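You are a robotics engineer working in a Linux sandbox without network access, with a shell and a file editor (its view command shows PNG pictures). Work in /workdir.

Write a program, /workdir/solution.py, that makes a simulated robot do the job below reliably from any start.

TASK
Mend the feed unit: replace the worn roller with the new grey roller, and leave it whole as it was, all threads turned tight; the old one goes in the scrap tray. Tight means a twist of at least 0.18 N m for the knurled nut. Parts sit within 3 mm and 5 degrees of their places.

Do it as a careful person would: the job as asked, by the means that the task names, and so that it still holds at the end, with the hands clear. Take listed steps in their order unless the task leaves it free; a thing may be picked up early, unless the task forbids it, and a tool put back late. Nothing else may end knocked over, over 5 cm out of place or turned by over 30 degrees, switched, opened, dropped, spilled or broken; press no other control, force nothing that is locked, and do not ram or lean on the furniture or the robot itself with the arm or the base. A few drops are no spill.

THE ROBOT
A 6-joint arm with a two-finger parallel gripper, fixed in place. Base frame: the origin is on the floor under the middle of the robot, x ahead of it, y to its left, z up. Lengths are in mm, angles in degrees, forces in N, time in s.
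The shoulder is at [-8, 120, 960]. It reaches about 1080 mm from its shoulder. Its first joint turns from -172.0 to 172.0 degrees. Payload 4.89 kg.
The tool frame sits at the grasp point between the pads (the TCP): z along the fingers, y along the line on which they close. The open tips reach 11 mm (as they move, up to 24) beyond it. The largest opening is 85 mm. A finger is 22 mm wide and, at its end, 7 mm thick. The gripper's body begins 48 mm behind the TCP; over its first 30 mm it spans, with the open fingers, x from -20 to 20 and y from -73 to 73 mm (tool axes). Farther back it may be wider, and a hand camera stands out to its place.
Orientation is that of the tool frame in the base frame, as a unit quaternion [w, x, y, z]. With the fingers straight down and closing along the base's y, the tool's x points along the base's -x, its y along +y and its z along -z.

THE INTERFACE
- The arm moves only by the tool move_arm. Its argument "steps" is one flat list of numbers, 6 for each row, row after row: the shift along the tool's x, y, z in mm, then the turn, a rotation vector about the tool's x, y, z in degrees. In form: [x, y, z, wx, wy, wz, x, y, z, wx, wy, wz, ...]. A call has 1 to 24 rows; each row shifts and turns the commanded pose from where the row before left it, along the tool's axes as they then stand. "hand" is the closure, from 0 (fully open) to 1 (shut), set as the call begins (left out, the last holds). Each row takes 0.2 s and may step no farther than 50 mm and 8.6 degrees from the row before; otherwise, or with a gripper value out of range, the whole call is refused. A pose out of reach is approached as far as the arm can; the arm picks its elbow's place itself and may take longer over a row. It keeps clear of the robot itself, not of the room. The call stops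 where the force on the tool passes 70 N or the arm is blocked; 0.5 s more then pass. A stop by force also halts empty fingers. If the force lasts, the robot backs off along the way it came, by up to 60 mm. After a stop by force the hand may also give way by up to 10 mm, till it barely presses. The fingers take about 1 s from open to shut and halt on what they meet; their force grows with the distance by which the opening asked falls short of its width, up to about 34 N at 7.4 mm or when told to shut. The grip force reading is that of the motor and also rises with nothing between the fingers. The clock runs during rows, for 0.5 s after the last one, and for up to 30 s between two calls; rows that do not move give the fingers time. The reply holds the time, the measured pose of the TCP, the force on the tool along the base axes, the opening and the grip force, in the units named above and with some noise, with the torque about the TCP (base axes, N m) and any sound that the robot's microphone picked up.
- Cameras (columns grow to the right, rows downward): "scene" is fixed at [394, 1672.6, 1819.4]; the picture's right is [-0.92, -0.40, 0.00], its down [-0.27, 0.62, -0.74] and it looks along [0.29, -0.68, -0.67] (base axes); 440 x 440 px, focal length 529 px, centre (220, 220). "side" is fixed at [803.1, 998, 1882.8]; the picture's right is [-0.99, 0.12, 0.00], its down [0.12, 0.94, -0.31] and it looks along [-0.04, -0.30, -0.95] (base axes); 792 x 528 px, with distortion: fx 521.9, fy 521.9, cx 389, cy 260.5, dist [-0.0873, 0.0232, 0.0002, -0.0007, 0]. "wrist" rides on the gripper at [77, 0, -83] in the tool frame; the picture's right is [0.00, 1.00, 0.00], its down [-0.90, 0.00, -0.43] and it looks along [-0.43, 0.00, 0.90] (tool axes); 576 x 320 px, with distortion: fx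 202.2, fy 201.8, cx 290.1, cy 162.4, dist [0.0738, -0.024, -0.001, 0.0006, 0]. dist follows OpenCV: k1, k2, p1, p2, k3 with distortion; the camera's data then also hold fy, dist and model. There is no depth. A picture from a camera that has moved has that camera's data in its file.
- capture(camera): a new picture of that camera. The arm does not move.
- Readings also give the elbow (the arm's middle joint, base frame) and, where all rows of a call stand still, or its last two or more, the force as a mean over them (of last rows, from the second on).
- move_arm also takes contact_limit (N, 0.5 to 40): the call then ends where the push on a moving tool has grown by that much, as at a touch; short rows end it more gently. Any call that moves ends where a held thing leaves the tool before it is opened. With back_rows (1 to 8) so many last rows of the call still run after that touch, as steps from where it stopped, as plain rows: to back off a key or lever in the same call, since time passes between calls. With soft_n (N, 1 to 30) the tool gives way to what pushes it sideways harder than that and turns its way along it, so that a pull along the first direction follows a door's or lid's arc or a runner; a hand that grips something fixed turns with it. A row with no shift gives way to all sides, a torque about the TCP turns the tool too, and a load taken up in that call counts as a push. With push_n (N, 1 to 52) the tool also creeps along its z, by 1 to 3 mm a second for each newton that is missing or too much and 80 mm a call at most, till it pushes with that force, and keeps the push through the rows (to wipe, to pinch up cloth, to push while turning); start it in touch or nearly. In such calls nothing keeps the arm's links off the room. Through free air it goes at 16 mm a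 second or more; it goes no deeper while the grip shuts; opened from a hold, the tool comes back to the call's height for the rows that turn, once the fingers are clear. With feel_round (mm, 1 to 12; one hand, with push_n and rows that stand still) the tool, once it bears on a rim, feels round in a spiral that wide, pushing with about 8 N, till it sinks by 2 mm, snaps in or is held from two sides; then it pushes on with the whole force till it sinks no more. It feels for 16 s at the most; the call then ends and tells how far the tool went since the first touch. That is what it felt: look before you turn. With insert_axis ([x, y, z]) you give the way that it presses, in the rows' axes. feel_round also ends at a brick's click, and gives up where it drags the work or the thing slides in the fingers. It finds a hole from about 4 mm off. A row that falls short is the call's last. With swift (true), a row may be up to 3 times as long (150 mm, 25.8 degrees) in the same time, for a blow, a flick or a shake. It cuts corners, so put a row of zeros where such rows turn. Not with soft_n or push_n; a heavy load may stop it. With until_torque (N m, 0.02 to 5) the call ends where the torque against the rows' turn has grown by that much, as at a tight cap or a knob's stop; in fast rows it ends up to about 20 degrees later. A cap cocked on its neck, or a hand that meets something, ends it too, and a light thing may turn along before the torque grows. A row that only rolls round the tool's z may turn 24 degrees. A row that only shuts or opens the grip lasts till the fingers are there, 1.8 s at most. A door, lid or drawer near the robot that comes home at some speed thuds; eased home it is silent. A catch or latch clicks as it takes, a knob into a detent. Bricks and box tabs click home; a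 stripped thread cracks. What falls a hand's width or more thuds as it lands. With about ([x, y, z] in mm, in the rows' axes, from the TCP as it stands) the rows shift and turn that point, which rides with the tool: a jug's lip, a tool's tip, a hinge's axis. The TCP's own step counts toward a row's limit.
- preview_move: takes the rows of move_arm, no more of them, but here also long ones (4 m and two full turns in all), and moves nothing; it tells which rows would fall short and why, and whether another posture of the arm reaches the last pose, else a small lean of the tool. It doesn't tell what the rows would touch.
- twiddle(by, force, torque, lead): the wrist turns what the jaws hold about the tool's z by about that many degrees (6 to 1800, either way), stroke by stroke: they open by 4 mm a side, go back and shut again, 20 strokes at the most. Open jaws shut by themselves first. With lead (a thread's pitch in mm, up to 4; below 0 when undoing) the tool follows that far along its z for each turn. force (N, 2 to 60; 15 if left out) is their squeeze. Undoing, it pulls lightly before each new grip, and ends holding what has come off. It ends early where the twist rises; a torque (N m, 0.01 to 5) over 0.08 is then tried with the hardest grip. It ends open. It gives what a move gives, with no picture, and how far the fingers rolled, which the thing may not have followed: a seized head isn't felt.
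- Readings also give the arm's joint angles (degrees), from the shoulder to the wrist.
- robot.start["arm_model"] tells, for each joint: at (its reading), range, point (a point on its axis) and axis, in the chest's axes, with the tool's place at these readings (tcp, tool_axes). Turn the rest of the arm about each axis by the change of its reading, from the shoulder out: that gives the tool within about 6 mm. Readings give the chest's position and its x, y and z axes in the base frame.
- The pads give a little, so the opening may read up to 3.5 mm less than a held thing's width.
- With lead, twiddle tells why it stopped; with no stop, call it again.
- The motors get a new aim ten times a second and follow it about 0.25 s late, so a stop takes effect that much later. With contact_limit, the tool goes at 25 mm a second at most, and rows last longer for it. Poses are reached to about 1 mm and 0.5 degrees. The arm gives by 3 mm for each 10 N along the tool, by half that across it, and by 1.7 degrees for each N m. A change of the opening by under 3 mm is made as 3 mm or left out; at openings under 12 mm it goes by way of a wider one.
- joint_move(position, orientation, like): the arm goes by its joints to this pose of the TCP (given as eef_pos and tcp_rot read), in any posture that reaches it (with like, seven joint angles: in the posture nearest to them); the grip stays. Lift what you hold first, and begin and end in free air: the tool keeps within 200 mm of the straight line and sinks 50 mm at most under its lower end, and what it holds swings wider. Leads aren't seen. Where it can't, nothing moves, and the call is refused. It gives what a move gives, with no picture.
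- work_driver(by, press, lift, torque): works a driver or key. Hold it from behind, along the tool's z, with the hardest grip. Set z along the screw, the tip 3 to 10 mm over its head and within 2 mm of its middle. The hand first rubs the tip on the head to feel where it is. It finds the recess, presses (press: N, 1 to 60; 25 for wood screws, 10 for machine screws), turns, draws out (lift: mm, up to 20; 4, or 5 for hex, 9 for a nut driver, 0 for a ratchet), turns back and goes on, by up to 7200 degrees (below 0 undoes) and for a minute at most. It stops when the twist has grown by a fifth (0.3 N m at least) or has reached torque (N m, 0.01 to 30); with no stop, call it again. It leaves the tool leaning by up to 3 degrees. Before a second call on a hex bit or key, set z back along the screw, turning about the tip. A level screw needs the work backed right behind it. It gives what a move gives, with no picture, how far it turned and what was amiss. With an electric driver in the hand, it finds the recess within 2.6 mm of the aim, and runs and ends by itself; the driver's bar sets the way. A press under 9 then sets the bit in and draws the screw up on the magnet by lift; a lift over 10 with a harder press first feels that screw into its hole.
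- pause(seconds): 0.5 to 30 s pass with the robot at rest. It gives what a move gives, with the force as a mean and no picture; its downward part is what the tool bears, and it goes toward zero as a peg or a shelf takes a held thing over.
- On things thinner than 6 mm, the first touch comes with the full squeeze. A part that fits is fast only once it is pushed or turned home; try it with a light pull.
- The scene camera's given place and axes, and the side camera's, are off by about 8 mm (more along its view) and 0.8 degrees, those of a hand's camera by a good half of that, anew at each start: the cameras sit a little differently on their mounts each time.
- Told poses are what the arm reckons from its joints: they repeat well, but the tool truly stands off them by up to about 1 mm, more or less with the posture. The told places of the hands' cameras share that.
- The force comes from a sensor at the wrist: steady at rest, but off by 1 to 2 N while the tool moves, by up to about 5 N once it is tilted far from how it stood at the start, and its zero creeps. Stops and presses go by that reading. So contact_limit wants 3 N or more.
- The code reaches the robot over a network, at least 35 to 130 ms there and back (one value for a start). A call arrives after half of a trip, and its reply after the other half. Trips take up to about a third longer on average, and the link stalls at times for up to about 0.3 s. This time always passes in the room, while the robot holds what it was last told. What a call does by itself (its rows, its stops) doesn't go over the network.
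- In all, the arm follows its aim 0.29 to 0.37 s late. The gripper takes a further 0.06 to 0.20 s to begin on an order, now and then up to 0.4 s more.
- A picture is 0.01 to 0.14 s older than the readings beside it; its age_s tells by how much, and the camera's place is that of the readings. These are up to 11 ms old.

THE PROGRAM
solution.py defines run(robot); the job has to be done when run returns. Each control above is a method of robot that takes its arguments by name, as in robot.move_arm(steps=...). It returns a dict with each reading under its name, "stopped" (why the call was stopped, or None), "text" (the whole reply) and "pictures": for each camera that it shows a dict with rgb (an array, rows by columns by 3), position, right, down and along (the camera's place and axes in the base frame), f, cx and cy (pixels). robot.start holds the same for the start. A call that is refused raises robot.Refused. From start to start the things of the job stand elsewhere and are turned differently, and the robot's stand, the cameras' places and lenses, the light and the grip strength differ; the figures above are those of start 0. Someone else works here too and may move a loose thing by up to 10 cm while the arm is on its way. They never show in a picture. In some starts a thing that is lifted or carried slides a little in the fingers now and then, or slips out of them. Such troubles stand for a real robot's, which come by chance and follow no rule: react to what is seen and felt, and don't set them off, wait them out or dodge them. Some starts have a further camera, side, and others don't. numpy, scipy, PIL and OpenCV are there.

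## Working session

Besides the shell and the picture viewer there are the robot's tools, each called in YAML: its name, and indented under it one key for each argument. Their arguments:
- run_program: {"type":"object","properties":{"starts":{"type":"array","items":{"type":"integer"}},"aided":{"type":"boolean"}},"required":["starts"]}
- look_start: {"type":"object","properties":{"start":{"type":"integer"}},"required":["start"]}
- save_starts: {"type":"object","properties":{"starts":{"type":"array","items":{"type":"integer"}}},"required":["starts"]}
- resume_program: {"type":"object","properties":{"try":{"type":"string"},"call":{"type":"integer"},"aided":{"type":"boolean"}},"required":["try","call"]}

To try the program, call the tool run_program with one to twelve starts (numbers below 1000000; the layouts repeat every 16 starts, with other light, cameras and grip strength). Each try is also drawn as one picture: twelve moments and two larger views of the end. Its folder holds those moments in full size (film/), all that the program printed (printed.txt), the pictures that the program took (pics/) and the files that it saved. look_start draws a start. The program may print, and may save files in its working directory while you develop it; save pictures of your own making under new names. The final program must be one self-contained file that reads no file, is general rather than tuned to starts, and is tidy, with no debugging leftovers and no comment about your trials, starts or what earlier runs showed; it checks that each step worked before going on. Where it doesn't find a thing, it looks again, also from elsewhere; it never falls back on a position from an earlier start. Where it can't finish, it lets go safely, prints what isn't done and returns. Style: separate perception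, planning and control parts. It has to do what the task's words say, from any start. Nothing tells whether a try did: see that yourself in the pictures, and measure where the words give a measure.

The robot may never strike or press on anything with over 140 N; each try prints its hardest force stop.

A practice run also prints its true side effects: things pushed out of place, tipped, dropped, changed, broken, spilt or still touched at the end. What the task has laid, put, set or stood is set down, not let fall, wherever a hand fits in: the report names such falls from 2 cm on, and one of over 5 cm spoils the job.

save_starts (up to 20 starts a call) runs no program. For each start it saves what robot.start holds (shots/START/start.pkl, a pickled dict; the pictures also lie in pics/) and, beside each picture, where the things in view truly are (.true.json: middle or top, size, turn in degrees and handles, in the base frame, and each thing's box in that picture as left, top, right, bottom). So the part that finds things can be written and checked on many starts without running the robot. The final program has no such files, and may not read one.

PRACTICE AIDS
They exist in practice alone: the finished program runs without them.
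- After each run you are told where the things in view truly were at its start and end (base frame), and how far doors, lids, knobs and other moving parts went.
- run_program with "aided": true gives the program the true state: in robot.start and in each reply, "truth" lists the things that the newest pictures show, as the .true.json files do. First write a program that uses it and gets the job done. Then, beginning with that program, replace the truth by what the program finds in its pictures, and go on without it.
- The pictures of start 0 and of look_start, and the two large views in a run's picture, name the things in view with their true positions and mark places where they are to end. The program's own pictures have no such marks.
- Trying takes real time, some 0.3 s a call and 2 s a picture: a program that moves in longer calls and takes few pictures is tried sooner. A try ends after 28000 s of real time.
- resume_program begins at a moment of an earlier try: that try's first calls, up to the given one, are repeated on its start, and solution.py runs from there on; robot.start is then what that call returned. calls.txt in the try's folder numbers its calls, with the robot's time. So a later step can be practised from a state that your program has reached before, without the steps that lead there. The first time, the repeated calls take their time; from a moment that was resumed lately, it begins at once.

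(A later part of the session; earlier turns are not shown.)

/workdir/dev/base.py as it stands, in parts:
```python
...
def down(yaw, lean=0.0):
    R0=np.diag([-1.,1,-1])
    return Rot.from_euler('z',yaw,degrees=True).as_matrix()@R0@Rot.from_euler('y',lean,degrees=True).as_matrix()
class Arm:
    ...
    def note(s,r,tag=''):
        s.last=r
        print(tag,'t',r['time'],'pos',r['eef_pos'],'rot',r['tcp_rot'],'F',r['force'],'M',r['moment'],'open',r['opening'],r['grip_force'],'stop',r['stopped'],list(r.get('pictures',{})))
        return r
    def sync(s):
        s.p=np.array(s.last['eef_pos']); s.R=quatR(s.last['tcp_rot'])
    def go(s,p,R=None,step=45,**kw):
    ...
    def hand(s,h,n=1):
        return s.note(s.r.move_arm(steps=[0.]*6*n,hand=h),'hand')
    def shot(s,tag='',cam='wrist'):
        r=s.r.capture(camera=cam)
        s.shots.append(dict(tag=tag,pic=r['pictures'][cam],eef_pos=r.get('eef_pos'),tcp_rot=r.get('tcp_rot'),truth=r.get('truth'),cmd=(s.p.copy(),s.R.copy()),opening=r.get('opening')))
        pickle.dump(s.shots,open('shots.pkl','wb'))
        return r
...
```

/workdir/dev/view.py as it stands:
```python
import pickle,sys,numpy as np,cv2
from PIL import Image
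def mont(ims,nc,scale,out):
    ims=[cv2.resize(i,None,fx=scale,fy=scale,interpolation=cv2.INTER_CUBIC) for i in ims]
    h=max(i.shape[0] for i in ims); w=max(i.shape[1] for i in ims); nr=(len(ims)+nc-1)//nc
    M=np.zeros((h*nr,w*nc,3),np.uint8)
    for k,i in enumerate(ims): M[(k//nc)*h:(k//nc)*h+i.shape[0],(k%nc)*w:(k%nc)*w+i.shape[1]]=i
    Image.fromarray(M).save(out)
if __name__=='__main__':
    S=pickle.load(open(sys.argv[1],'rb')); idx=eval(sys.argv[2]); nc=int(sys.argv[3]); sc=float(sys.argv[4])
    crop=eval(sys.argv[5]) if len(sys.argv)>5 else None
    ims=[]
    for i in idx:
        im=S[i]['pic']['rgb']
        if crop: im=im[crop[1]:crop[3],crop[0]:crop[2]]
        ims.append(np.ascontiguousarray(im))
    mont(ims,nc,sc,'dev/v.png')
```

```bash
cd /workdir; grep -v '^time' runs/003_start0/printed.txt | cut -c1-220 | grep -E "pause|^tw|T knurled nut \[615|785|^hand" ; grep -m3 'strokes' runs/003_start0/printed.txt; grep -m2 '^time' runs/003_start0/printed.txt; python3 dev/view.py runs/003_start0/shots.pkl "[0,2,4,6,7,8,9,15,16]" 3 1.1
```

```text
hand t 4.6 pos [700.1, 380.0, 829.2] rot [-0.002, -0.35, 0.937, -0.001] F [-0.8, -0.5, 0.8] M [0.07, -0.11, 0.01] open 85.1 0.1 stop None []
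hand t 5.7 pos [700.1, 380.0, 829.2] rot [-0.002, -0.35, 0.937, -0.001] F [-0.9, -0.6, 0.4] M [0.09, -0.12, 0.0] open 85.1 0.0 stop None []
go [700. 380. 785.] t 8.6 pos [700.1, 380.4, 790.7] rot [-0.002, -0.35, 0.937, -0.001] F [-0.8, 0.3, 1.1] M [-0.03, -0.12, 0.01] open 85.1 0.2 stop stopped in row 6: the force on the tool changed by as much as was asked;
pause t 9.7 pos [700.1, 380.3, 790.7] rot [-0.002, -0.35, 0.937, -0.001] F [-0.8, 0.0, 0.4] M [-0.01, -0.1, 0.03] open 85.1 0.2 stop None []
hand t 12.0 pos [699.4, 379.6, 829.9] rot [-0.002, -0.35, 0.937, -0.001] F [-1.0, -0.5, -0.1] M [0.06, -0.16, 0.02] open 59.1 0.1 stop None []
hand t 13.1 pos [699.4, 379.6, 829.9] rot [-0.002, -0.35, 0.937, -0.001] F [-1.0, -0.6, 0.2] M [0.07, -0.16, 0.0] open 59.1 0.0 stop None []
go [700. 380. 785.] t 15.7 pos [700.4, 380.1, 798.8] rot [-0.001, -0.35, 0.937, 0.0] F [-1.1, -0.2, 1.1] M [0.07, -0.17, 0.0] open 59.1 0.1 stop stopped in row 6: the force on the tool changed by as much as was asked; th
pause t 16.8 pos [700.4, 380.0, 798.9] rot [-0.001, -0.35, 0.937, 0.0] F [-1.2, -0.3, 0.7] M [0.07, -0.19, 0.0] open 59.1 0.1 stop None []
hand t 19.1 pos [699.5, 379.3, 830.1] rot [-0.001, -0.35, 0.937, 0.0] F [-1.4, -0.1, -0.1] M [-0.01, -0.2, 0.0] open 42.3 0.1 stop None []
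hand t 20.2 pos [699.5, 379.4, 830.1] rot [-0.001, -0.35, 0.937, 0.0] F [-1.3, 0.2, -0.3] M [-0.04, -0.19, -0.01] open 42.3 0.0 stop None []
go [700. 380. 785.] t 22.7 pos [699.5, 379.7, 802.1] rot [-0.001, -0.35, 0.937, 0.0] F [-1.2, -0.5, 0.8] M [0.06, -0.16, 0.0] open 42.3 0.0 stop stopped in row 5: the force on the tool changed by as much as was asked; th
pause t 23.7 pos [699.5, 379.6, 802.2] rot [-0.001, -0.35, 0.937, 0.0] F [-1.0, -0.6, 0.8] M [0.07, -0.13, 0.01] open 42.3 0.1 stop None []
hand t 25.9 pos [699.9, 379.6, 830.4] rot [-0.001, -0.35, 0.937, 0.0] F [-0.6, -0.3, 0.0] M [0.03, -0.09, 0.02] open 35.2 0.0 stop None []
hand t 27.0 pos [699.9, 379.6, 830.4] rot [-0.001, -0.35, 0.937, 0.0] F [-0.5, -0.3, -0.4] M [0.01, -0.07, 0.02] open 35.2 0.1 stop None []
go [700. 380. 785.] t 29.4 pos [699.9, 379.7, 802.9] rot [-0.001, -0.35, 0.937, 0.0] F [-0.6, 0.0, 1.3] M [0.0, -0.08, 0.02] open 35.2 0.1 stop stopped in row 5: the force on the tool changed by as much as was asked; the
pause t 30.4 pos [699.9, 379.7, 802.9] rot [-0.001, -0.35, 0.937, 0.0] F [-0.4, -0.1, 0.9] M [0.0, -0.06, 0.03] open 35.2 0.0 stop None []
hand t 32.5 pos [700.0, 379.7, 829.8] rot [-0.001, -0.35, 0.937, 0.0] F [-1.3, 0.1, -0.4] M [-0.05, -0.19, -0.01] open 25.3 0.0 stop None []
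hand t 33.7 pos [700.0, 379.8, 829.8] rot [-0.001, -0.35, 0.937, 0.0] F [-1.2, 0.3, -0.3] M [-0.07, -0.18, -0.01] open 25.3 0.0 stop None []
go [700. 380. 785.] t 36.1 pos [699.8, 379.8, 803.6] rot [-0.001, -0.35, 0.937, 0.0] F [-0.3, -0.6, 0.4] M [0.1, -0.05, 0.01] open 25.3 0.1 stop stopped in row 5: the force on the tool changed by as much as was asked; th
pause t 37.1 pos [699.8, 379.8, 803.6] rot [-0.001, -0.35, 0.937, 0.0] F [-0.2, -0.7, -0.1] M [0.13, -0.06, 0.01] open 25.3 0.1 stop None []
hand t 39.4 pos [700.1, 379.7, 830.1] rot [-0.001, -0.35, 0.937, 0.0] F [-0.7, -1.0, -0.3] M [0.15, -0.11, -0.01] open 12.4 0.0 stop None []
hand t 40.6 pos [700.1, 379.8, 830.1] rot [-0.001, -0.35, 0.937, 0.0] F [-0.7, -0.6, -0.2] M [0.09, -0.1, -0.01] open 12.4 0.1 stop None []
go [700. 380. 785.] t 43.0 pos [700.3, 379.8, 803.9] rot [-0.001, -0.35, 0.937, 0.0] F [-0.6, -0.6, 0.4] M [0.08, -0.09, 0.0] open 12.4 0.0 stop stopped in row 5: the force on the tool changed by as much as was asked; th
pause t 44.0 pos [700.3, 379.8, 803.9] rot [-0.001, -0.35, 0.937, 0.0] F [-0.3, -0.6, 0.1] M [0.09, -0.04, 0.0] open 12.4 0.1 stop None []
hand t 46.3 pos [700.0, 379.7, 830.3] rot [0.0, -0.35, 0.937, 0.0] F [-0.8, -0.3, -0.1] M [0.02, -0.1, -0.01] open 0.0 24.2 stop None []
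hand t 47.4 pos [700.0, 379.7, 830.3] rot [0.0, -0.35, 0.937, 0.0] F [-0.7, -0.2, 0.2] M [0.02, -0.1, 0.01] open 0.0 25.0 stop None []
go [700. 380. 785.] t 49.9 pos [700.1, 379.5, 803.7] rot [-0.001, -0.35, 0.937, 0.0] F [-1.4, -1.4, 0.6] M [0.2, -0.23, -0.02] open 0.0 24.4 stop stopped in row 5: the force on the tool changed by as much as was asked; t
pause t 51.0 pos [700.1, 379.5, 803.7] rot [0.0, -0.35, 0.937, 0.0] F [-1.3, -1.4, -0.3] M [0.19, -0.21, -0.02] open 0.0 24.7 stop None []
hand t 53.5 pos [699.4, 380.6, 830.2] rot [0.0, -0.35, 0.937, 0.0] F [-1.0, -0.2, -0.3] M [0.03, -0.14, 0.0] open 47.1 0.0 stop None []
hand t 60.1 pos [614.1, 484.2, 899.7] rot [0.001, 0.036, 0.999, -0.002] F [-1.0, -0.5, 0.7] M [0.03, -0.16, 0.02] open 25.3 33.0 stop None []
hand t 61.2 pos [614.1, 484.2, 899.7] rot [0.001, 0.036, 0.999, -0.002] F [-1.0, -0.9, 0.6] M [0.08, -0.15, 0.02] open 25.3 33.5 stop None []
   T knurled nut [615.0, 484.0, 881.0] -49.0 0 [874.0, 888.0]
tw t 87.5 pos [614.7, 483.9, 900.7] rot [-0.003, 0.999, -0.037, -0.001] F [-0.4, -0.7, -0.6] M [0.1, -0.06, -0.01] open 38.0 0.0 stop None []
   T knurled nut [615.0, 484.0, 882.0] -49.0 0 [875.0, 889.0]
tw t 123.7 pos [614.5, 484.2, 901.5] rot [0.001, 0.999, -0.039, 0.0] F [-0.4, 0.2, 0.4] M [-0.03, -0.06, 0.0] open 38.0 0.0 stop None []
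   T knurled nut [615.0, 484.0, 883.0] -50.0 0 [876.0, 890.0]
tw t 159.9 pos [614.3, 484.2, 902.8] rot [-0.001, 0.999, -0.038, -0.001] F [-1.2, 0.6, -0.3] M [-0.1, -0.16, -0.01] open 38.0 0.0 stop None []
   T knurled nut [615.0, 484.0, 884.0] -50.0 0 [877.0, 891.0]
tw t 195.7 pos [615.0, 484.3, 903.6] rot [0.003, 0.999, -0.04, -0.001] F [-0.8, -0.6, -0.7] M [0.06, -0.1, 0.0] open 38.0 0.0 stop None []
   T knurled nut [615.0, 484.0, 885.0] -50.0 0 [878.0, 892.0]
tw t 231.7 pos [614.5, 484.2, 904.7] rot [0.003, 0.999, -0.038, 0.001] F [-0.8, -0.5, -0.3] M [0.06, -0.11, -0.02] open 38.0 0.0 stop None []
   T knurled nut [615.0, 484.0, 886.0] -50.0 0 [879.0, 893.0]
tw t 267.8 pos [614.8, 484.2, 906.1] rot [0.001, 0.999, -0.039, 0.0] F [-0.8, -0.5, -0.4] M [0.06, -0.1, -0.02] open 38.4 0.0 stop None []
   T knurled nut [615.0, 484.0, 887.0] -51.0 0 [880.0, 894.0]
tw t 302.1 pos [614.6, 484.3, 911.4] rot [0.001, 0.999, -0.04, -0.003] F [-0.3, -0.1, -1.4] M [-0.02, -0.04, -0.03] open 25.3 33.7 stop it has come off its thread and is still held []
   T knurled nut [615.0, 484.0, 892.0] -50.0 0 [885.0, 899.0]
time: 87.5 | eef_pos: [614.7, 483.9, 900.7] | tcp_rot: [-0.003, 0.999, -0.037, -0.001] | force: [-0.4, -0.7, -0.6] | mean force: [-0.38, -0.67, -0.58] | moment: [0.1, -0.06, -0.01] | opening: 38.0 | grip_force: 0.0 | joint angles: [30.5, 38.0, 0.0, 74.8, 112.9, 89.7, -145.3] | elbow: [281.9, 139.1, 1295.1] | chest position: [-0.2, 0.0, 960.0] | chest axes: [[1.0, 0.0, 0.0], [0.0, 1.0, 0.0], [0.0, 0.0, 1.0]] | fingers rolled: -360.0 | strokes: 3
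time: 123.7 | eef_pos: [614.5, 484.2, 901.5] | tcp_rot: [0.001, 0.999, -0.039, 0.0] | force: [-0.4, 0.2, 0.4] | mean force: [-0.46, 0.13, 0.41] | moment: [-0.03, -0.06, 0.0] | opening: 38.0 | grip_force: 0.0 | joint angles: [30.7, 38.1, 0.0, 74.5, 112.6, 90.1, -144.9] | elbow: [282.0, 140.1, 1293.8] | chest position: [-0.2, 0.0, 960.0] | chest axes: [[1.0, 0.0, 0.0], [0.0, 1.0, 0.0], [0.0, 0.0, 1.0]] | fingers rolled: -360.0 | strokes: 3
time: 159.9 | eef_pos: [614.3, 484.2, 902.8] | tcp_rot: [-0.001, 0.999, -0.038, -0.001] | force: [-1.2, 0.6, -0.3] | mean force: [-1.22, 0.56, -0.25] | moment: [-0.1, -0.16, -0.01] | opening: 38.0 | grip_force: 0.0 | joint angles: [30.6, 38.0, 0.0, 74.5, 112.5, 89.8, -145.0] | elbow: [282.0, 139.0, 1295.1] | chest position: [-0.2, 0.0, 960.0] | chest axes: [[1.0, 0.0, 0.0], [0.0, 1.0, 0.0], [0.0, 0.0, 1.0]] | fingers rolled: -360.0 | strokes: 3
time: 8.6 | eef_pos: [700.1, 380.4, 790.7] | tcp_rot: [-0.002, -0.35, 0.937, -0.001] | force: [-0.8, 0.3, 1.1] | moment: [-0.03, -0.12, 0.01] | opening: 85.1 | grip_force: 0.2 | joint angles: [20.3, 46.5, 0.0, 77.5, 123.9, 90.1, -20.7] | elbow: [347.2, 113.9, 1252.9] | joints allow a turn about the tool's z of: [190.0, -150.0] | chest position: [-0.2, 0.0, 960.0] | chest axes: [[1.0, 0.0, 0.0], [0
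time: 15.7 | eef_pos: [700.4, 380.1, 798.8] | tcp_rot: [-0.001, -0.35, 0.937, 0.0] | force: [-1.1, -0.2, 1.1] | moment: [0.07, -0.17, 0.0] | opening: 59.1 | grip_force: 0.1 | joint angles: [20.3, 45.9, 0.0, 77.3, 123.1, 90.0, -20.7] | elbow: [343.9, 113.2, 1255.9] | joints allow a turn about the tool's z of: [190.0, -150.0] | chest position: [-0.2, 0.0, 960.0] | chest axes: [[1.0, 0.0, 0.0], [0.0,Traceback (most recent call last):
  File "/workdir/dev/view.py", line 14, in <module>
    im=S[i]['pic']['rgb']
       ~^^^
IndexError: list index out of range
```

View /workdir/dev/v.png

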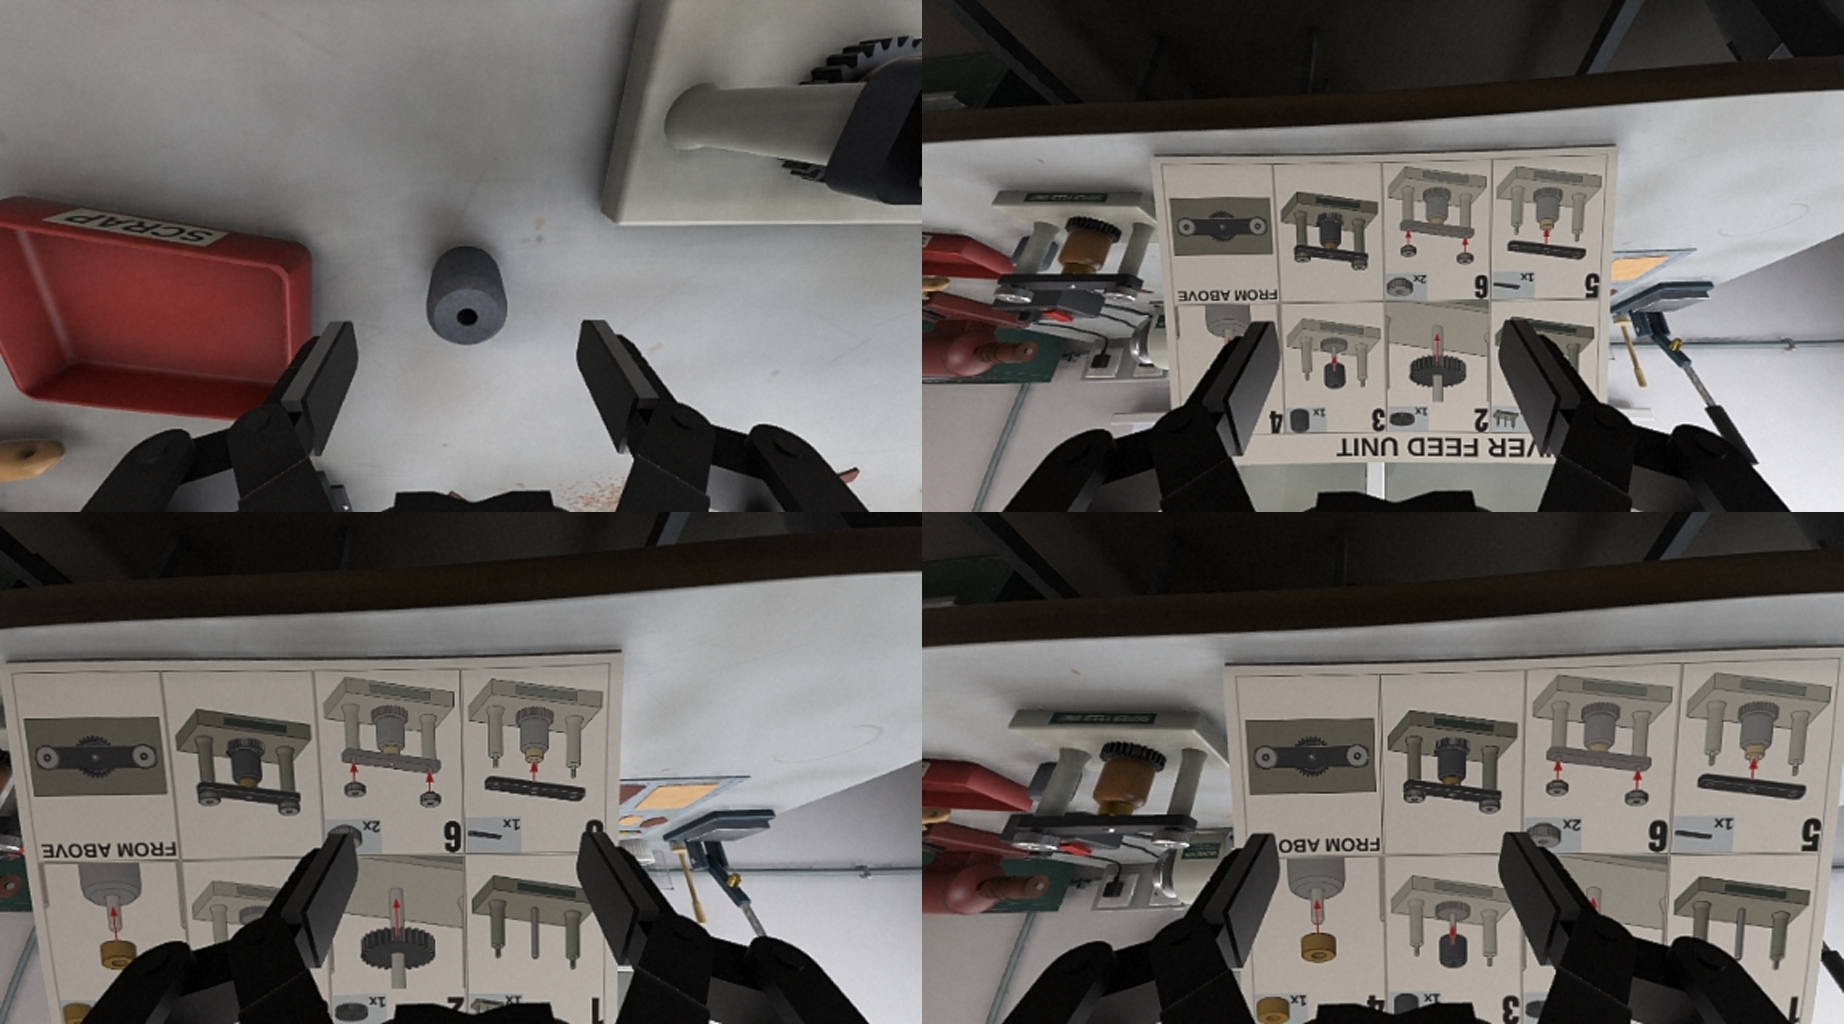

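View /workdir/runs/003_start0/film.png

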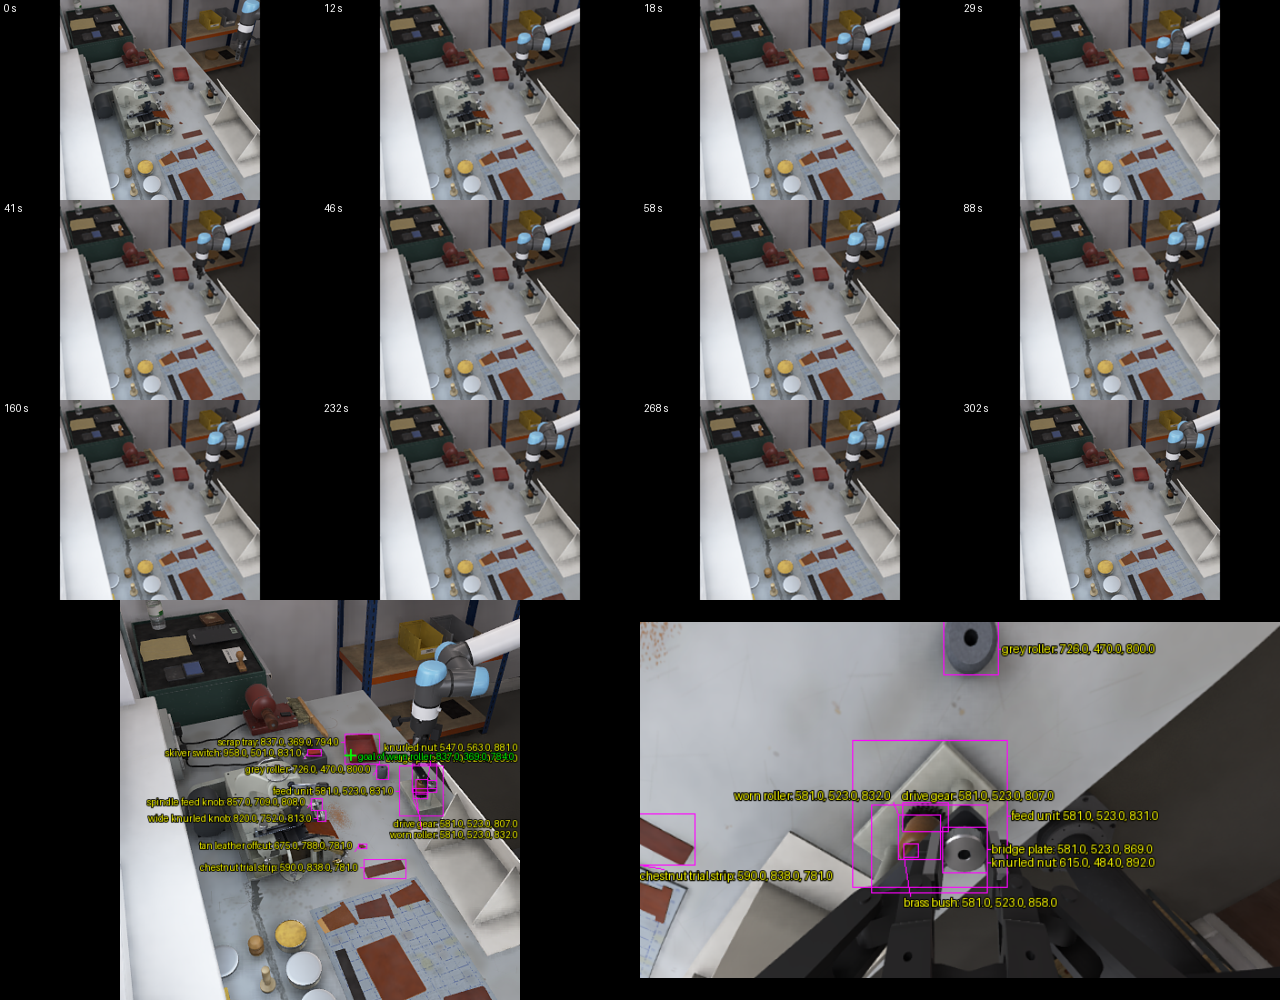

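```bash
cd /workdir; cat >> dev/base.py <<'E'
def tr(r,names=('knurled nut','feed unit','bridge plate')):
    t=r['truth']; t=t['things'] if isinstance(t,dict) else t
    print('   T',[(x['name'][:7],x['centre'],x['yaw'],x['tilt']) for x in t if x['name'] in names])
def short(r):
    return ' | '.join(l for l in r['text'].split('\n') if not l.startswith(('chest','elbow','tcp_rot','time','eef','force','moment','opening','grip')))
E
cat dev/base.py > solution.py; cat >> solution.py <<'E'
def run(robot):
    a=Arm(robot); t0=time.time()
    a.go(a.p+[0,0,15]); a.shot('held')
    a.go([615,484,926],down(-4)); a.shot('held'); print('real',time.time()-t0)
    for d in ([0.3,0,0],[0.3,0,0],[0,.3,0],[0,.3,0],[-.3,0,0],[-.3,0,0],[0,-.3,0],[0,-.3,0]):
        a.go(a.p+d)
    print('real',time.time()-t0)
    r=a.go([615,484,900],step=3,contact_limit=4); tr(a.shot('touch'))
    a.note(robot.pause(seconds=0.5))
    print('real',time.time()-t0)
    for k in range(3):
        r=robot.twiddle(by=100,force=25,lead=1.0,torque=0.3); a.note(r,'tw'); print(short(r))
        print('real',time.time()-t0)
        tr(a.shot('tw'))
    r=robot.twiddle(by=720,force=25,lead=1.0,torque=0.3); a.note(r,'tw'); print(short(r))
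    print('real',time.time()-t0);tr(a.shot('tw'))
    r=robot.twiddle(by=1800,force=25,lead=1.0,torque=0.3); a.note(r,'tw'); print(short(r))
    print('real',time.time()-t0);tr(a.shot('tw'))
E
```

```text
(no output)
```

resume_program:
  try: "003_start0"
  call: 72
  aided: true

```text
start 0: the program ran to its end; ended at 487 s after 25 calls; force stops 0; side effects: none; picture: runs/004_start0/film.png
truly, at the start (base frame, mm): feed unit middle [581.0, 523.0, 831.0], turned -49.0 degrees; drive gear middle [581.0, 523.0, 807.0], turned -49.0 degrees; grey roller middle [726.0, 470.0, 800.0], turned 150.0 degrees; brass bush middle [581.0, 523.0, 858.0], turned -49.0 degrees; bridge plate middle [581.0, 523.0, 869.0], turned -49.0 degrees; knurled nut middle [547.0, 563.0, 881.0], turned -49.0 degrees; knurled nut middle [615.0, 484.0, 881.0], turned -49.0 degrees; worn roller middle [581.0, 523.0, 832.0], turned -49.0 degrees; scrap top [837.0, 369.0, 784.0], turned -60.0 degrees; feed unit leaflet middle [359.0, 768.0, 913.0], turned -47.0 degrees; scrap tray middle [837.0, 369.0, 794.0], turned -60.0 degrees
truly, at the end (base frame, mm): feed unit middle [581.0, 523.0, 831.0], turned -49.0 degrees; drive gear middle [581.0, 523.0, 807.0], turned -49.0 degrees; grey roller middle [726.0, 470.0, 800.0], turned 150.0 degrees; brass bush middle [581.0, 523.0, 858.0], turned -49.0 degrees; bridge plate middle [581.0, 523.0, 869.0], turned -49.0 degrees; knurled nut middle [547.0, 563.0, 881.0], turned -49.0 degrees; knurled nut middle [614.0, 484.0, 882.0], turned 11.0 degrees; worn roller middle [581.0, 523.0, 832.0], turned -49.0 degrees; scrap top [837.0, 369.0, 784.0], turned -60.0 degrees; scrap tray middle [837.0, 369.0, 794.0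], turned -60.0 degrees; chestnut leather offcut middle [884.0, 601.0, 781.0], turned -95.0 degrees; tan leather offcut middle [675.0, 788.0, 781.0], turned -15.0 degrees; spindle feed knob middle [857.0, 709.0, 808.0], turned to 0.0 degrees (shut -180.0, open 180.0); wide knurled knob middle [820.0, 752.0, 813.0], turned to 0.0 degrees (shut -180.0, open 180.0); skiver switch middle [958.0, 501.0, 831.0], turned to 9.0 degrees (shut 9.0, open -9.0); chestnut trial strip middle [590.0, 838.0, 781.0], turned -49.0 degrees
truly, parts that move: skiver switch turns from 9 (shut) to -9 (open) degrees: 9 at the start, 9 to 9 on the way, 9 at the end; speed dial turns from -45 (shut) to 45 (open) degrees: -45 at the start, -45 to -45 on the way, -45 at the end; spindle feed knob turns from -180 (shut) to 180 (open) degrees: 0 at the start, 0 to 0 on the way, 0 at the end; wide knurled knob turns from -180 (shut) to 180 (open) degrees: 0 at the start, 0 to 0 on the way, 0 at the end; small knurled knob turns from -180 (shut) to 180 (open) degrees: 0 at the start, 0 to 0 on the way, 0 at the end
] F [-0.6, 0.3, 0.2] M [-0.11, -0.12, 0.0] open 25.3 34.1 stop None []
real 21.34335160255432
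tw t 327.1 pos [614.4, 484.1, 906.0] rot [0.001, 0.788, 0.616, 0.001] F [0.1, 0.0, -0.1] M [0.0, 0.05, 0.0] open 38.0 0.0 stop None []
mean force: [0.17, -0.41, -0.02] | joint angles: [30.7, 37.7, 0.0, 74.5, 112.4, 90.2, 134.7] | fingers rolled: 100.0 | strokes: 2
real 35.44757437705994
   T [('feed un', [581.0, 523.0, 831.0], -49.0, 0), ('bridge ', [581.0, 523.0, 869.0], -49.0, 0), ('knurled', [547.0, 563.0, 881.0], -49.0, 0), ('knurled', [614.0, 484.0, 887.0], 30.0, 0)]
tw t 350.3 pos [614.3, 484.2, 905.3] rot [0.001, 0.667, 0.745, 0.001] F [-0.7, 0.2, -0.3] M [-0.06, -0.12, 0.0] open 38.0 0.1 stop None []
mean force: [-0.81, 0.04, -0.36] | joint angles: [30.7, 37.8, 0.0, 74.5, 112.5, 90.1, 114.4] | fingers rolled: 100.0 | strokes: 2
real 66.81090497970581
   T [('feed un', [581.0, 523.0, 831.0], -49.0, 0), ('bridge ', [581.0, 523.0, 869.0], -49.0, 0), ('knurled', [547.0, 563.0, 881.0], -49.0, 0), ('knurled', [614.0, 484.0, 886.0], -70.0, 0)]
tw t 366.0 pos [614.6, 484.4, 904.9] rot [0.003, 0.883, 0.47, 0.0] F [-1.1, 0.4, 0.2] M [-0.05, -0.13, -0.01] open 38.0 0.2 stop None []
mean force: [-0.97, 0.31, 0.07] | joint angles: [30.7, 38.0, 0.0, 74.3, 112.3, 90.3, 154.7] | fingers rolled: 100.0 | strokes: 2
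real 93.98977446556091
   T [('feed un', [581.0, 523.0, 831.0], -49.0, 0), ('bridge ', [581.0, 523.0, 869.0], -49.0, 0), ('knurled', [547.0, 563.0, 881.0], -49.0, 0), ('knurled', [614.0, 484.0, 886.0], -170.0, 0)]
tw t 420.0 pos [614.6, 483.7, 902.2] rot [-0.002, 0.883, 0.47, -0.006] F [-0.4, 0.1, -0.1] M [-0.02, -0.04, -0.01] open 38.0 0.1 stop None []
mean force: [-0.39, 0.08, -0.13] | joint angles: [30.5, 38.3, 0.0, 74.0, 111.6, 89.8, 154.4] | fingers rolled: 720.0 | strokes: 5
real 167.491881608963
   T [('feed un', [581.0, 523.0, 831.0], -49.0, 0), ('bridge ', [581.0, 523.0, 869.0], -49.0, 0), ('knurled', [547.0, 563.0, 881.0], -49.0, 0), ('knurled', [614.0, 484.0, 884.0], -170.0, 0)]
tw t 486.9 pos [614.8, 484.0, 900.2] rot [-0.006, 0.88, 0.474, 0.004] F [-0.6, -0.2, -0.5] M [0.01, -0.06, 0.02] open 38.0 0.1 stop None []
mean force: [-0.7, -0.18, -0.44] | joint angles: [30.4, 37.9, 0.0, 75.2, 113.6, 89.3, 153.8] | fingers rolled: 900.0 | strokes: 6
real 265.2666189670563
   T [('feed un', [581.0, 523.0, 831.0], -49.0, 0), ('bridge ', [581.0, 523.0, 869.0], -49.0, 0), ('knurled', [547.0, 563.0, 881.0], -49.0, 0), ('knurled', [614.0, 484.0, 882.0], 11.0, 0)]
```

```bash
cd /workdir; ls runs; cat runs/004*/printed.txt | cut -c1-260
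```

```text
002_start0
003_start0
004_start0
go [614.3 484.4 926.5] t 303.0 pos [614.5, 484.5, 926.7] rot [0.001, 0.999, -0.04, -0.003] F [-1.0, 0.4, -1.0] M [-0.07, -0.15, 0.0] open 25.3 34.0 stop None []
go [615. 484. 926.] t 308.2 pos [613.8, 484.2, 926.7] rot [-0.001, 0.033, 0.999, 0.002] F [-0.5, 0.8, -0.4] M [-0.12, -0.06, -0.02] open 25.3 34.1 stop None []
real 8.22122573852539
go [615.3 484.  926. ] t 309.2 pos [614.9, 484.7, 926.6] rot [-0.001, 0.033, 0.999, 0.002] F [-0.3, 0.2, -0.3] M [-0.05, -0.03, 0.0] open 25.3 34.7 stop None []
go [615.6 484.  926. ] t 310.1 pos [614.9, 484.7, 926.5] rot [-0.001, 0.033, 0.999, 0.002] F [0.0, 0.2, -0.3] M [-0.05, 0.0, -0.01] open 25.3 33.5 stop None []
go [615.6 484.3 926. ] t 311.1 pos [614.9, 484.7, 926.5] rot [-0.001, 0.033, 0.999, 0.002] F [-0.2, 0.5, -0.3] M [-0.09, -0.02, 0.0] open 25.3 33.6 stop None []
go [615.6 484.6 926. ] t 312.0 pos [614.9, 484.7, 926.5] rot [-0.001, 0.033, 0.999, 0.002] F [-0.3, 0.6, 0.0] M [-0.1, -0.04, -0.01] open 25.3 33.9 stop None []
go [615.3 484.6 926. ] t 312.9 pos [614.9, 484.7, 926.5] rot [-0.001, 0.033, 0.999, 0.002] F [0.0, 0.4, -0.3] M [-0.08, 0.0, 0.0] open 25.3 33.9 stop None []
go [615.  484.6 926. ] t 313.9 pos [614.9, 484.7, 926.5] rot [-0.001, 0.033, 0.999, 0.002] F [-0.2, 0.5, -0.1] M [-0.1, -0.01, 0.0] open 25.3 34.1 stop None []
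go [615.  484.3 926. ] t 314.8 pos [614.9, 484.7, 926.5] rot [-0.001, 0.033, 0.999, 0.002] F [-0.4, 0.4, -0.5] M [-0.07, -0.04, 0.0] open 25.3 33.9 stop None []
go [615. 484. 926.] t 315.7 pos [614.9, 484.7, 926.5] rot [-0.001, 0.033, 0.999, 0.002] F [-0.1, 0.5, -0.1] M [-0.09, -0.01, -0.01] open 25.3 33.6 stop None []
real 15.56766676902771
go [615. 484. 900.] t 318.1 pos [615.0, 483.9, 906.0] rot [-0.001, 0.033, 0.999, 0.002] F [-0.9, 0.1, 0.3] M [-0.08, -0.17, -0.01] open 25.3 34.4 stop stopped in row 9: the force on the tool changed by as much as was asked; the commanded pose now lies on the r
   T [('feed un', [581.0, 523.0, 831.0], -49.0, 0), ('bridge ', [581.0, 523.0, 869.0], -49.0, 0), ('knurled', [547.0, 563.0, 881.0], -49.0, 0), ('knurled', [614.0, 484.0, 887.0], 131.0, 0)]
 t 319.2 pos [615.0, 483.9, 906.0] rot [-0.001, 0.033, 0.999, 0.002] F [-0.6, 0.3, 0.2] M [-0.11, -0.12, 0.0] open 25.3 34.1 stop None []
real 21.34335160255432
tw t 327.1 pos [614.4, 484.1, 906.0] rot [0.001, 0.788, 0.616, 0.001] F [0.1, 0.0, -0.1] M [0.0, 0.05, 0.0] open 38.0 0.0 stop None []
mean force: [0.17, -0.41, -0.02] | joint angles: [30.7, 37.7, 0.0, 74.5, 112.4, 90.2, 134.7] | fingers rolled: 100.0 | strokes: 2
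real 35.44757437705994
   T [('feed un', [581.0, 523.0, 831.0], -49.0, 0), ('bridge ', [581.0, 523.0, 869.0], -49.0, 0), ('knurled', [547.0, 563.0, 881.0], -49.0, 0), ('knurled', [614.0, 484.0, 887.0], 30.0, 0)]
tw t 350.3 pos [614.3, 484.2, 905.3] rot [0.001, 0.667, 0.745, 0.001] F [-0.7, 0.2, -0.3] M [-0.06, -0.12, 0.0] open 38.0 0.1 stop None []
mean force: [-0.81, 0.04, -0.36] | joint angles: [30.7, 37.8, 0.0, 74.5, 112.5, 90.1, 114.4] | fingers rolled: 100.0 | strokes: 2
real 66.81090497970581
   T [('feed un', [581.0, 523.0, 831.0], -49.0, 0), ('bridge ', [581.0, 523.0, 869.0], -49.0, 0), ('knurled', [547.0, 563.0, 881.0], -49.0, 0), ('knurled', [614.0, 484.0, 886.0], -70.0, 0)]
tw t 366.0 pos [614.6, 484.4, 904.9] rot [0.003, 0.883, 0.47, 0.0] F [-1.1, 0.4, 0.2] M [-0.05, -0.13, -0.01] open 38.0 0.2 stop None []
mean force: [-0.97, 0.31, 0.07] | joint angles: [30.7, 38.0, 0.0, 74.3, 112.3, 90.3, 154.7] | fingers rolled: 100.0 | strokes: 2
real 93.98977446556091
   T [('feed un', [581.0, 523.0, 831.0], -49.0, 0), ('bridge ', [581.0, 523.0, 869.0], -49.0, 0), ('knurled', [547.0, 563.0, 881.0], -49.0, 0), ('knurled', [614.0, 484.0, 886.0], -170.0, 0)]
tw t 420.0 pos [614.6, 483.7, 902.2] rot [-0.002, 0.883, 0.47, -0.006] F [-0.4, 0.1, -0.1] M [-0.02, -0.04, -0.01] open 38.0 0.1 stop None []
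mean force: [-0.39, 0.08, -0.13] | joint angles: [30.5, 38.3, 0.0, 74.0, 111.6, 89.8, 154.4] | fingers rolled: 720.0 | strokes: 5
real 167.491881608963
   T [('feed un', [581.0, 523.0, 831.0], -49.0, 0), ('bridge ', [581.0, 523.0, 869.0], -49.0, 0), ('knurled', [547.0, 563.0, 881.0], -49.0, 0), ('knurled', [614.0, 484.0, 884.0], -170.0, 0)]
tw t 486.9 pos [614.8, 484.0, 900.2] rot [-0.006, 0.88, 0.474, 0.004] F [-0.6, -0.2, -0.5] M [0.01, -0.06, 0.02] open 38.0 0.1 stop None []
mean force: [-0.7, -0.18, -0.44] | joint angles: [30.4, 37.9, 0.0, 75.2, 113.6, 89.3, 153.8] | fingers rolled: 900.0 | strokes: 6
real 265.2666189670563
   T [('feed un', [581.0, 523.0, 831.0], -49.0, 0), ('bridge ', [581.0, 523.0, 869.0], -49.0, 0), ('knurled', [547.0, 563.0, 881.0], -49.0, 0), ('knurled', [614.0, 484.0, 882.0], 11.0, 0)]
```

```bash
cd /workdir; cat dev/base.py > solution.py; cat >> solution.py <<'E'
ALL=('knurled nut','feed unit','bridge plate','brass bush','worn roller','grey roller')
def H(w): return float(np.clip(1-w/85,0,1))
def run(robot):
    a=Arm(robot); t0=time.time()
    U=np.array([581,523.4]); uy=-49.2; ax=np.array([np.cos(np.radians(uy)),np.sin(np.radians(uy))])
    Y=uy+180   # camera away from leaflet
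    def P(xy,z): return [xy[0],xy[1],z]
    def roll(deg,hand,wait,lead=0,rate=24,**kw):
        n=int(np.ceil(abs(deg)/rate)); rows=[0.]*6*wait+[0,0,lead*deg/360/n,0,0,deg/n]*n
        r=robot.move_arm(steps=rows,hand=hand,**kw); a.note(r,'roll %.0f'%deg)
        if r['stopped']: a.sync()
        else: a.R=a.R@Rot.from_euler('z',deg,degrees=True).as_matrix(); a.p=a.p+[0,0,-lead*deg/360]
        return r
    def T(tag): tr(a.shot(tag),ALL); print('real',time.time()-t0)
    def place(xy,z,yaw,w):
        a.go(P(xy,a.p[2]),down(yaw)); a.go(P(xy,z+8)); T('preplace'); a.go(P(xy,z-4),step=2,contact_limit=4); a.hand(H(w)); a.go(P(xy,z+30)); T('placed'); a.go(P(xy,930))
    def pick(xy,z,yaw,w):
        a.go(P(xy,930),down(yaw),hand=H(w+14)); a.go(P(xy,z+30)); T('prepick'); a.go(P(xy,z)); a.hand(H(w-9)); T('picked'); a.go(P(xy,z+30),step=8); a.go(P(xy,930)); T('lifted')
    def insert(xy,z0,z1,yaw,w,release=True):
        a.go(P(xy,930),down(yaw)); a.go(P(xy,z0)); T('preins'); r=a.go(P(xy,z1-3),step=3,contact_limit=5); T('ins')
        if r['eef_pos'][2]>z1+2.5:
            r=robot.move_arm(steps=[0.]*12,push_n=10,feel_round=4); a.note(r,'feel'); print(short(r)); a.sync(); T('felt')
        if release: a.hand(H(w)); a.go(P(xy,930)); T('done')
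    a.go([600,450,1080],down(41))
    a.go(P(U,1000),down(Y-45),hand=H(38))
    nuts=[U+52*ax,U-52*ax]; spots=[np.array([680,380.]),np.array([720,340.])]
    for N,S in zip(nuts,spots):
        a.go(P(N,930),down(Y-170),hand=H(36)); a.go(P(N,899.6))
        for k in range(16):
            r=roll(-180,H(16),3,lead=1,rate=24 if k else 8)
            if k>=11:
                z=a.p[2]; r=a.go(a.p+[0,0,5],step=1,contact_limit=5); T('pull')
                if not r['stopped']: break
            roll(180,H(34),2)
            if k in (0,1,5): T('stroke')
        a.go(P(N,930)); place(S,805.6,Y-90,38)
    PS=np.array([770,570.]); BS=np.array([700,620.])
    pick(U,890.1,Y,24); place(PS,805.1,Y-0,38)
    pick(U,877.2,Y,22); place(BS,805.2,Y,36)
    pick(U,850,Y,36); place([837,369],822,Y,46)
    pick([726,470],818,Y,36); insert(U,920,850,Y,48)
    pick(BS,805.2,Y,22); insert(U,905,877.2,Y,36)
    pick(PS,805.1,Y,24); insert(U,912,890.1,Y,38)
    for N,S in zip(nuts,spots):
        pick(S,805.6,Y-90,26); insert(N,915,905.6,Y+10,0,release=False)
        for k in range(16):
            r=roll(180,H(16),3,lead=1,rate=24 if k<10 else 8,until_torque=0.1)
            if r['stopped']: break
            roll(-180,H(34),2)
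            if k in (0,1,5): T('stroke')
        T('snug')
        for k in range(12):
            r=roll(2,H(16),0)
            if abs(r['moment'][2])>0.35: break
        a.hand(H(36)); a.go(P(N,930)); T('tight')
    a.go(P(U,930),down(Y-90)); T('end')
E
```

```text
(no output)
```

run_program:
  starts: [0]
  aided: true

```text
start 0: the program crashed; ended at 9 s after 5 calls; force stops 0; side effects: none; picture: runs/005_start0/film.png
truly, at the start (base frame, mm): feed unit middle [581.0, 523.0, 831.0], turned -49.0 degrees; drive gear middle [581.0, 523.0, 807.0], turned -49.0 degrees; grey roller middle [726.0, 470.0, 800.0], turned 150.0 degrees; brass bush middle [581.0, 523.0, 858.0], turned -49.0 degrees; bridge plate middle [581.0, 523.0, 869.0], turned -49.0 degrees; knurled nut middle [547.0, 563.0, 881.0], turned -49.0 degrees; knurled nut middle [615.0, 484.0, 881.0], turned -49.0 degrees; worn roller middle [581.0, 523.0, 832.0], turned -49.0 degrees; scrap top [837.0, 369.0, 784.0], turned -60.0 degrees; feed unit leaflet middle [359.0, 768.0, 913.0], turned -47.0 degrees; scrap tray middle [837.0, 369.0, 794.0], turned -60.0 degrees
truly, at the end (base frame, mm): feed unit middle [581.0, 523.0, 831.0], turned -49.0 degrees; drive gear middle [581.0, 523.0, 807.0], turned -49.0 degrees; grey roller middle [726.0, 470.0, 800.0], turned 150.0 degrees; bridge plate middle [581.0, 523.0, 869.0], turned -49.0 degrees; knurled nut middle [547.0, 563.0, 881.0], turned -49.0 degrees; knurled nut middle [615.0, 484.0, 881.0], turned -49.0 degrees; worn roller middle [581.0, 523.0, 832.0], turned -49.0 degrees; scrap top [837.0, 369.0, 784.0], turned -60.0 degrees; scrap tray middle [837.0, 369.0, 794.0], turned -60.0 degrees; chestnut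 leather offcut middle [884.0, 601.0, 781.0], turned -95.0 degrees; tan leather offcut middle [675.0, 788.0, 781.0], turned -15.0 degrees; spindle feed knob middle [857.0, 709.0, 808.0], turned to 0.0 degrees (shut -180.0, open 180.0); wide knurled knob middle [820.0, 752.0, 813.0], turned to 0.0 degrees (shut -180.0, open 180.0); skiver switch middle [958.0, 501.0, 831.0], turned to 9.0 degrees (shut 9.0, open -9.0); chestnut trial strip middle [590.0, 838.0, 781.0], turned -49.0 degrees; feed unit leaflet middle [359.0, 768.0, 913.0], turned -47.0 degrees
truly, parts that move: skiver switch turns from 9 (shut) to -9 (open) degrees: 9 at the start, 9 to 9 on the way, 9 at the end; wide knurled knob turns from -180 (shut) to 180 (open) degrees: 0 at the start, 0 to 0 on the way, 0 at the end; spindle feed knob turns from -180 (shut) to 180 (open) degrees: 0 at the start, 0 to 0 on the way, 0 at the end; small knurled knob turns from -180 (shut) to 180 (open) degrees: 0 at the start, 0 to 0 on the way, 0 at the end
go [ 600.  450. 1080.] t 1.7 pos [599.8, 449.9, 1079.4] rot [-0.003, -0.349, 0.937, -0.003] F [-1.7, -0.1, -0.3] M [0.02, -0.23, 0.01] open 85.1 0.0 stop None []
go [ 581.   523.4 1000. ] t 3.7 pos [581.3, 523.9, 999.7] rot [-0.002, -0.68, 0.733, -0.002] F [-0.4, -0.3, 0.2] M [0.03, -0.05, 0.01] open 38.4 0.0 stop None []
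go [615. 484. 930.] t 7.6 pos [614.7, 484.1, 929.4] rot [-0.001, 0.334, 0.943, -0.001] F [-0.5, 0.1, -0.6] M [-0.05, -0.07, 0.0] open 35.2 0.2 stop None []
go [615.  484.  899.6] t 8.5 pos [614.8, 484.2, 899.0] rot [-0.001, 0.334, 0.943, -0.001] F [-0.9, -0.2, -0.3] M [0.0, -0.11, 0.02] open 35.2 0.0 stop None []
Traceback (most recent call last):
  File "solution.py", line 73, in run
    r=roll(-180,H(16),3,lead=1,rate=24 if k else 8)
  File "solution.py", line 53, in roll
    r=robot.move_arm(steps=rows,hand=hand,**kw); a.note(r,'roll %.0f'%deg)
Refused: steps must be a list of 6 to 144 entries
```

```bash
cd /workdir; ls runs; sed -E 's/rot \[[^]]*\] //; s/the force on the tool changed by as much as was asked.*//' runs/005*/printed.txt | grep -v "^   T" | cut -c1-190 | head -120
```

```text
002_start0
003_start0
004_start0
005_start0
go [ 600.  450. 1080.] t 1.7 pos [599.8, 449.9, 1079.4] F [-1.7, -0.1, -0.3] M [0.02, -0.23, 0.01] open 85.1 0.0 stop None []
go [ 581.   523.4 1000. ] t 3.7 pos [581.3, 523.9, 999.7] F [-0.4, -0.3, 0.2] M [0.03, -0.05, 0.01] open 38.4 0.0 stop None []
go [615. 484. 930.] t 7.6 pos [614.7, 484.1, 929.4] F [-0.5, 0.1, -0.6] M [-0.05, -0.07, 0.0] open 35.2 0.2 stop None []
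go [615.  484.  899.6] t 8.5 pos [614.8, 484.2, 899.0] F [-0.9, -0.2, -0.3] M [0.0, -0.11, 0.02] open 35.2 0.0 stop None []
Traceback (most recent call last):
  File "solution.py", line 73, in run
    r=roll(-180,H(16),3,lead=1,rate=24 if k else 8)
  File "solution.py", line 53, in roll
    r=robot.move_arm(steps=rows,hand=hand,**kw); a.note(r,'roll %.0f'%deg)
Refused: steps must be a list of 6 to 144 entries
```

```bash
cd /workdir; python3 - <<'E'
s=open('solution.py').read()
s=s.replace("rate=24 if k else 8","rate=24 if k else 10").replace("rate=24 if k<10 else 8","rate=24 if k<10 else 10")
s=s.replace("a.go(P(N,930),down(Y-170),hand=H(36))","a.go(P(N,930),down(20),hand=H(36))")
s=s.replace("a.go(P(N,930)); place(S,805.6,Y-90,38)","a.go(P(N,930)); place(S,805.6,Y-60,38)")
s=s.replace("pick(S,805.6,Y-90,26); insert(N,915,905.6,Y+10,0,release=False)","pick(S,805.6,Y-60,26); insert(N,915,905.6,199,0,release=False)")
open('solution.py','w').write(s)
E
```

```text
(no output)
```

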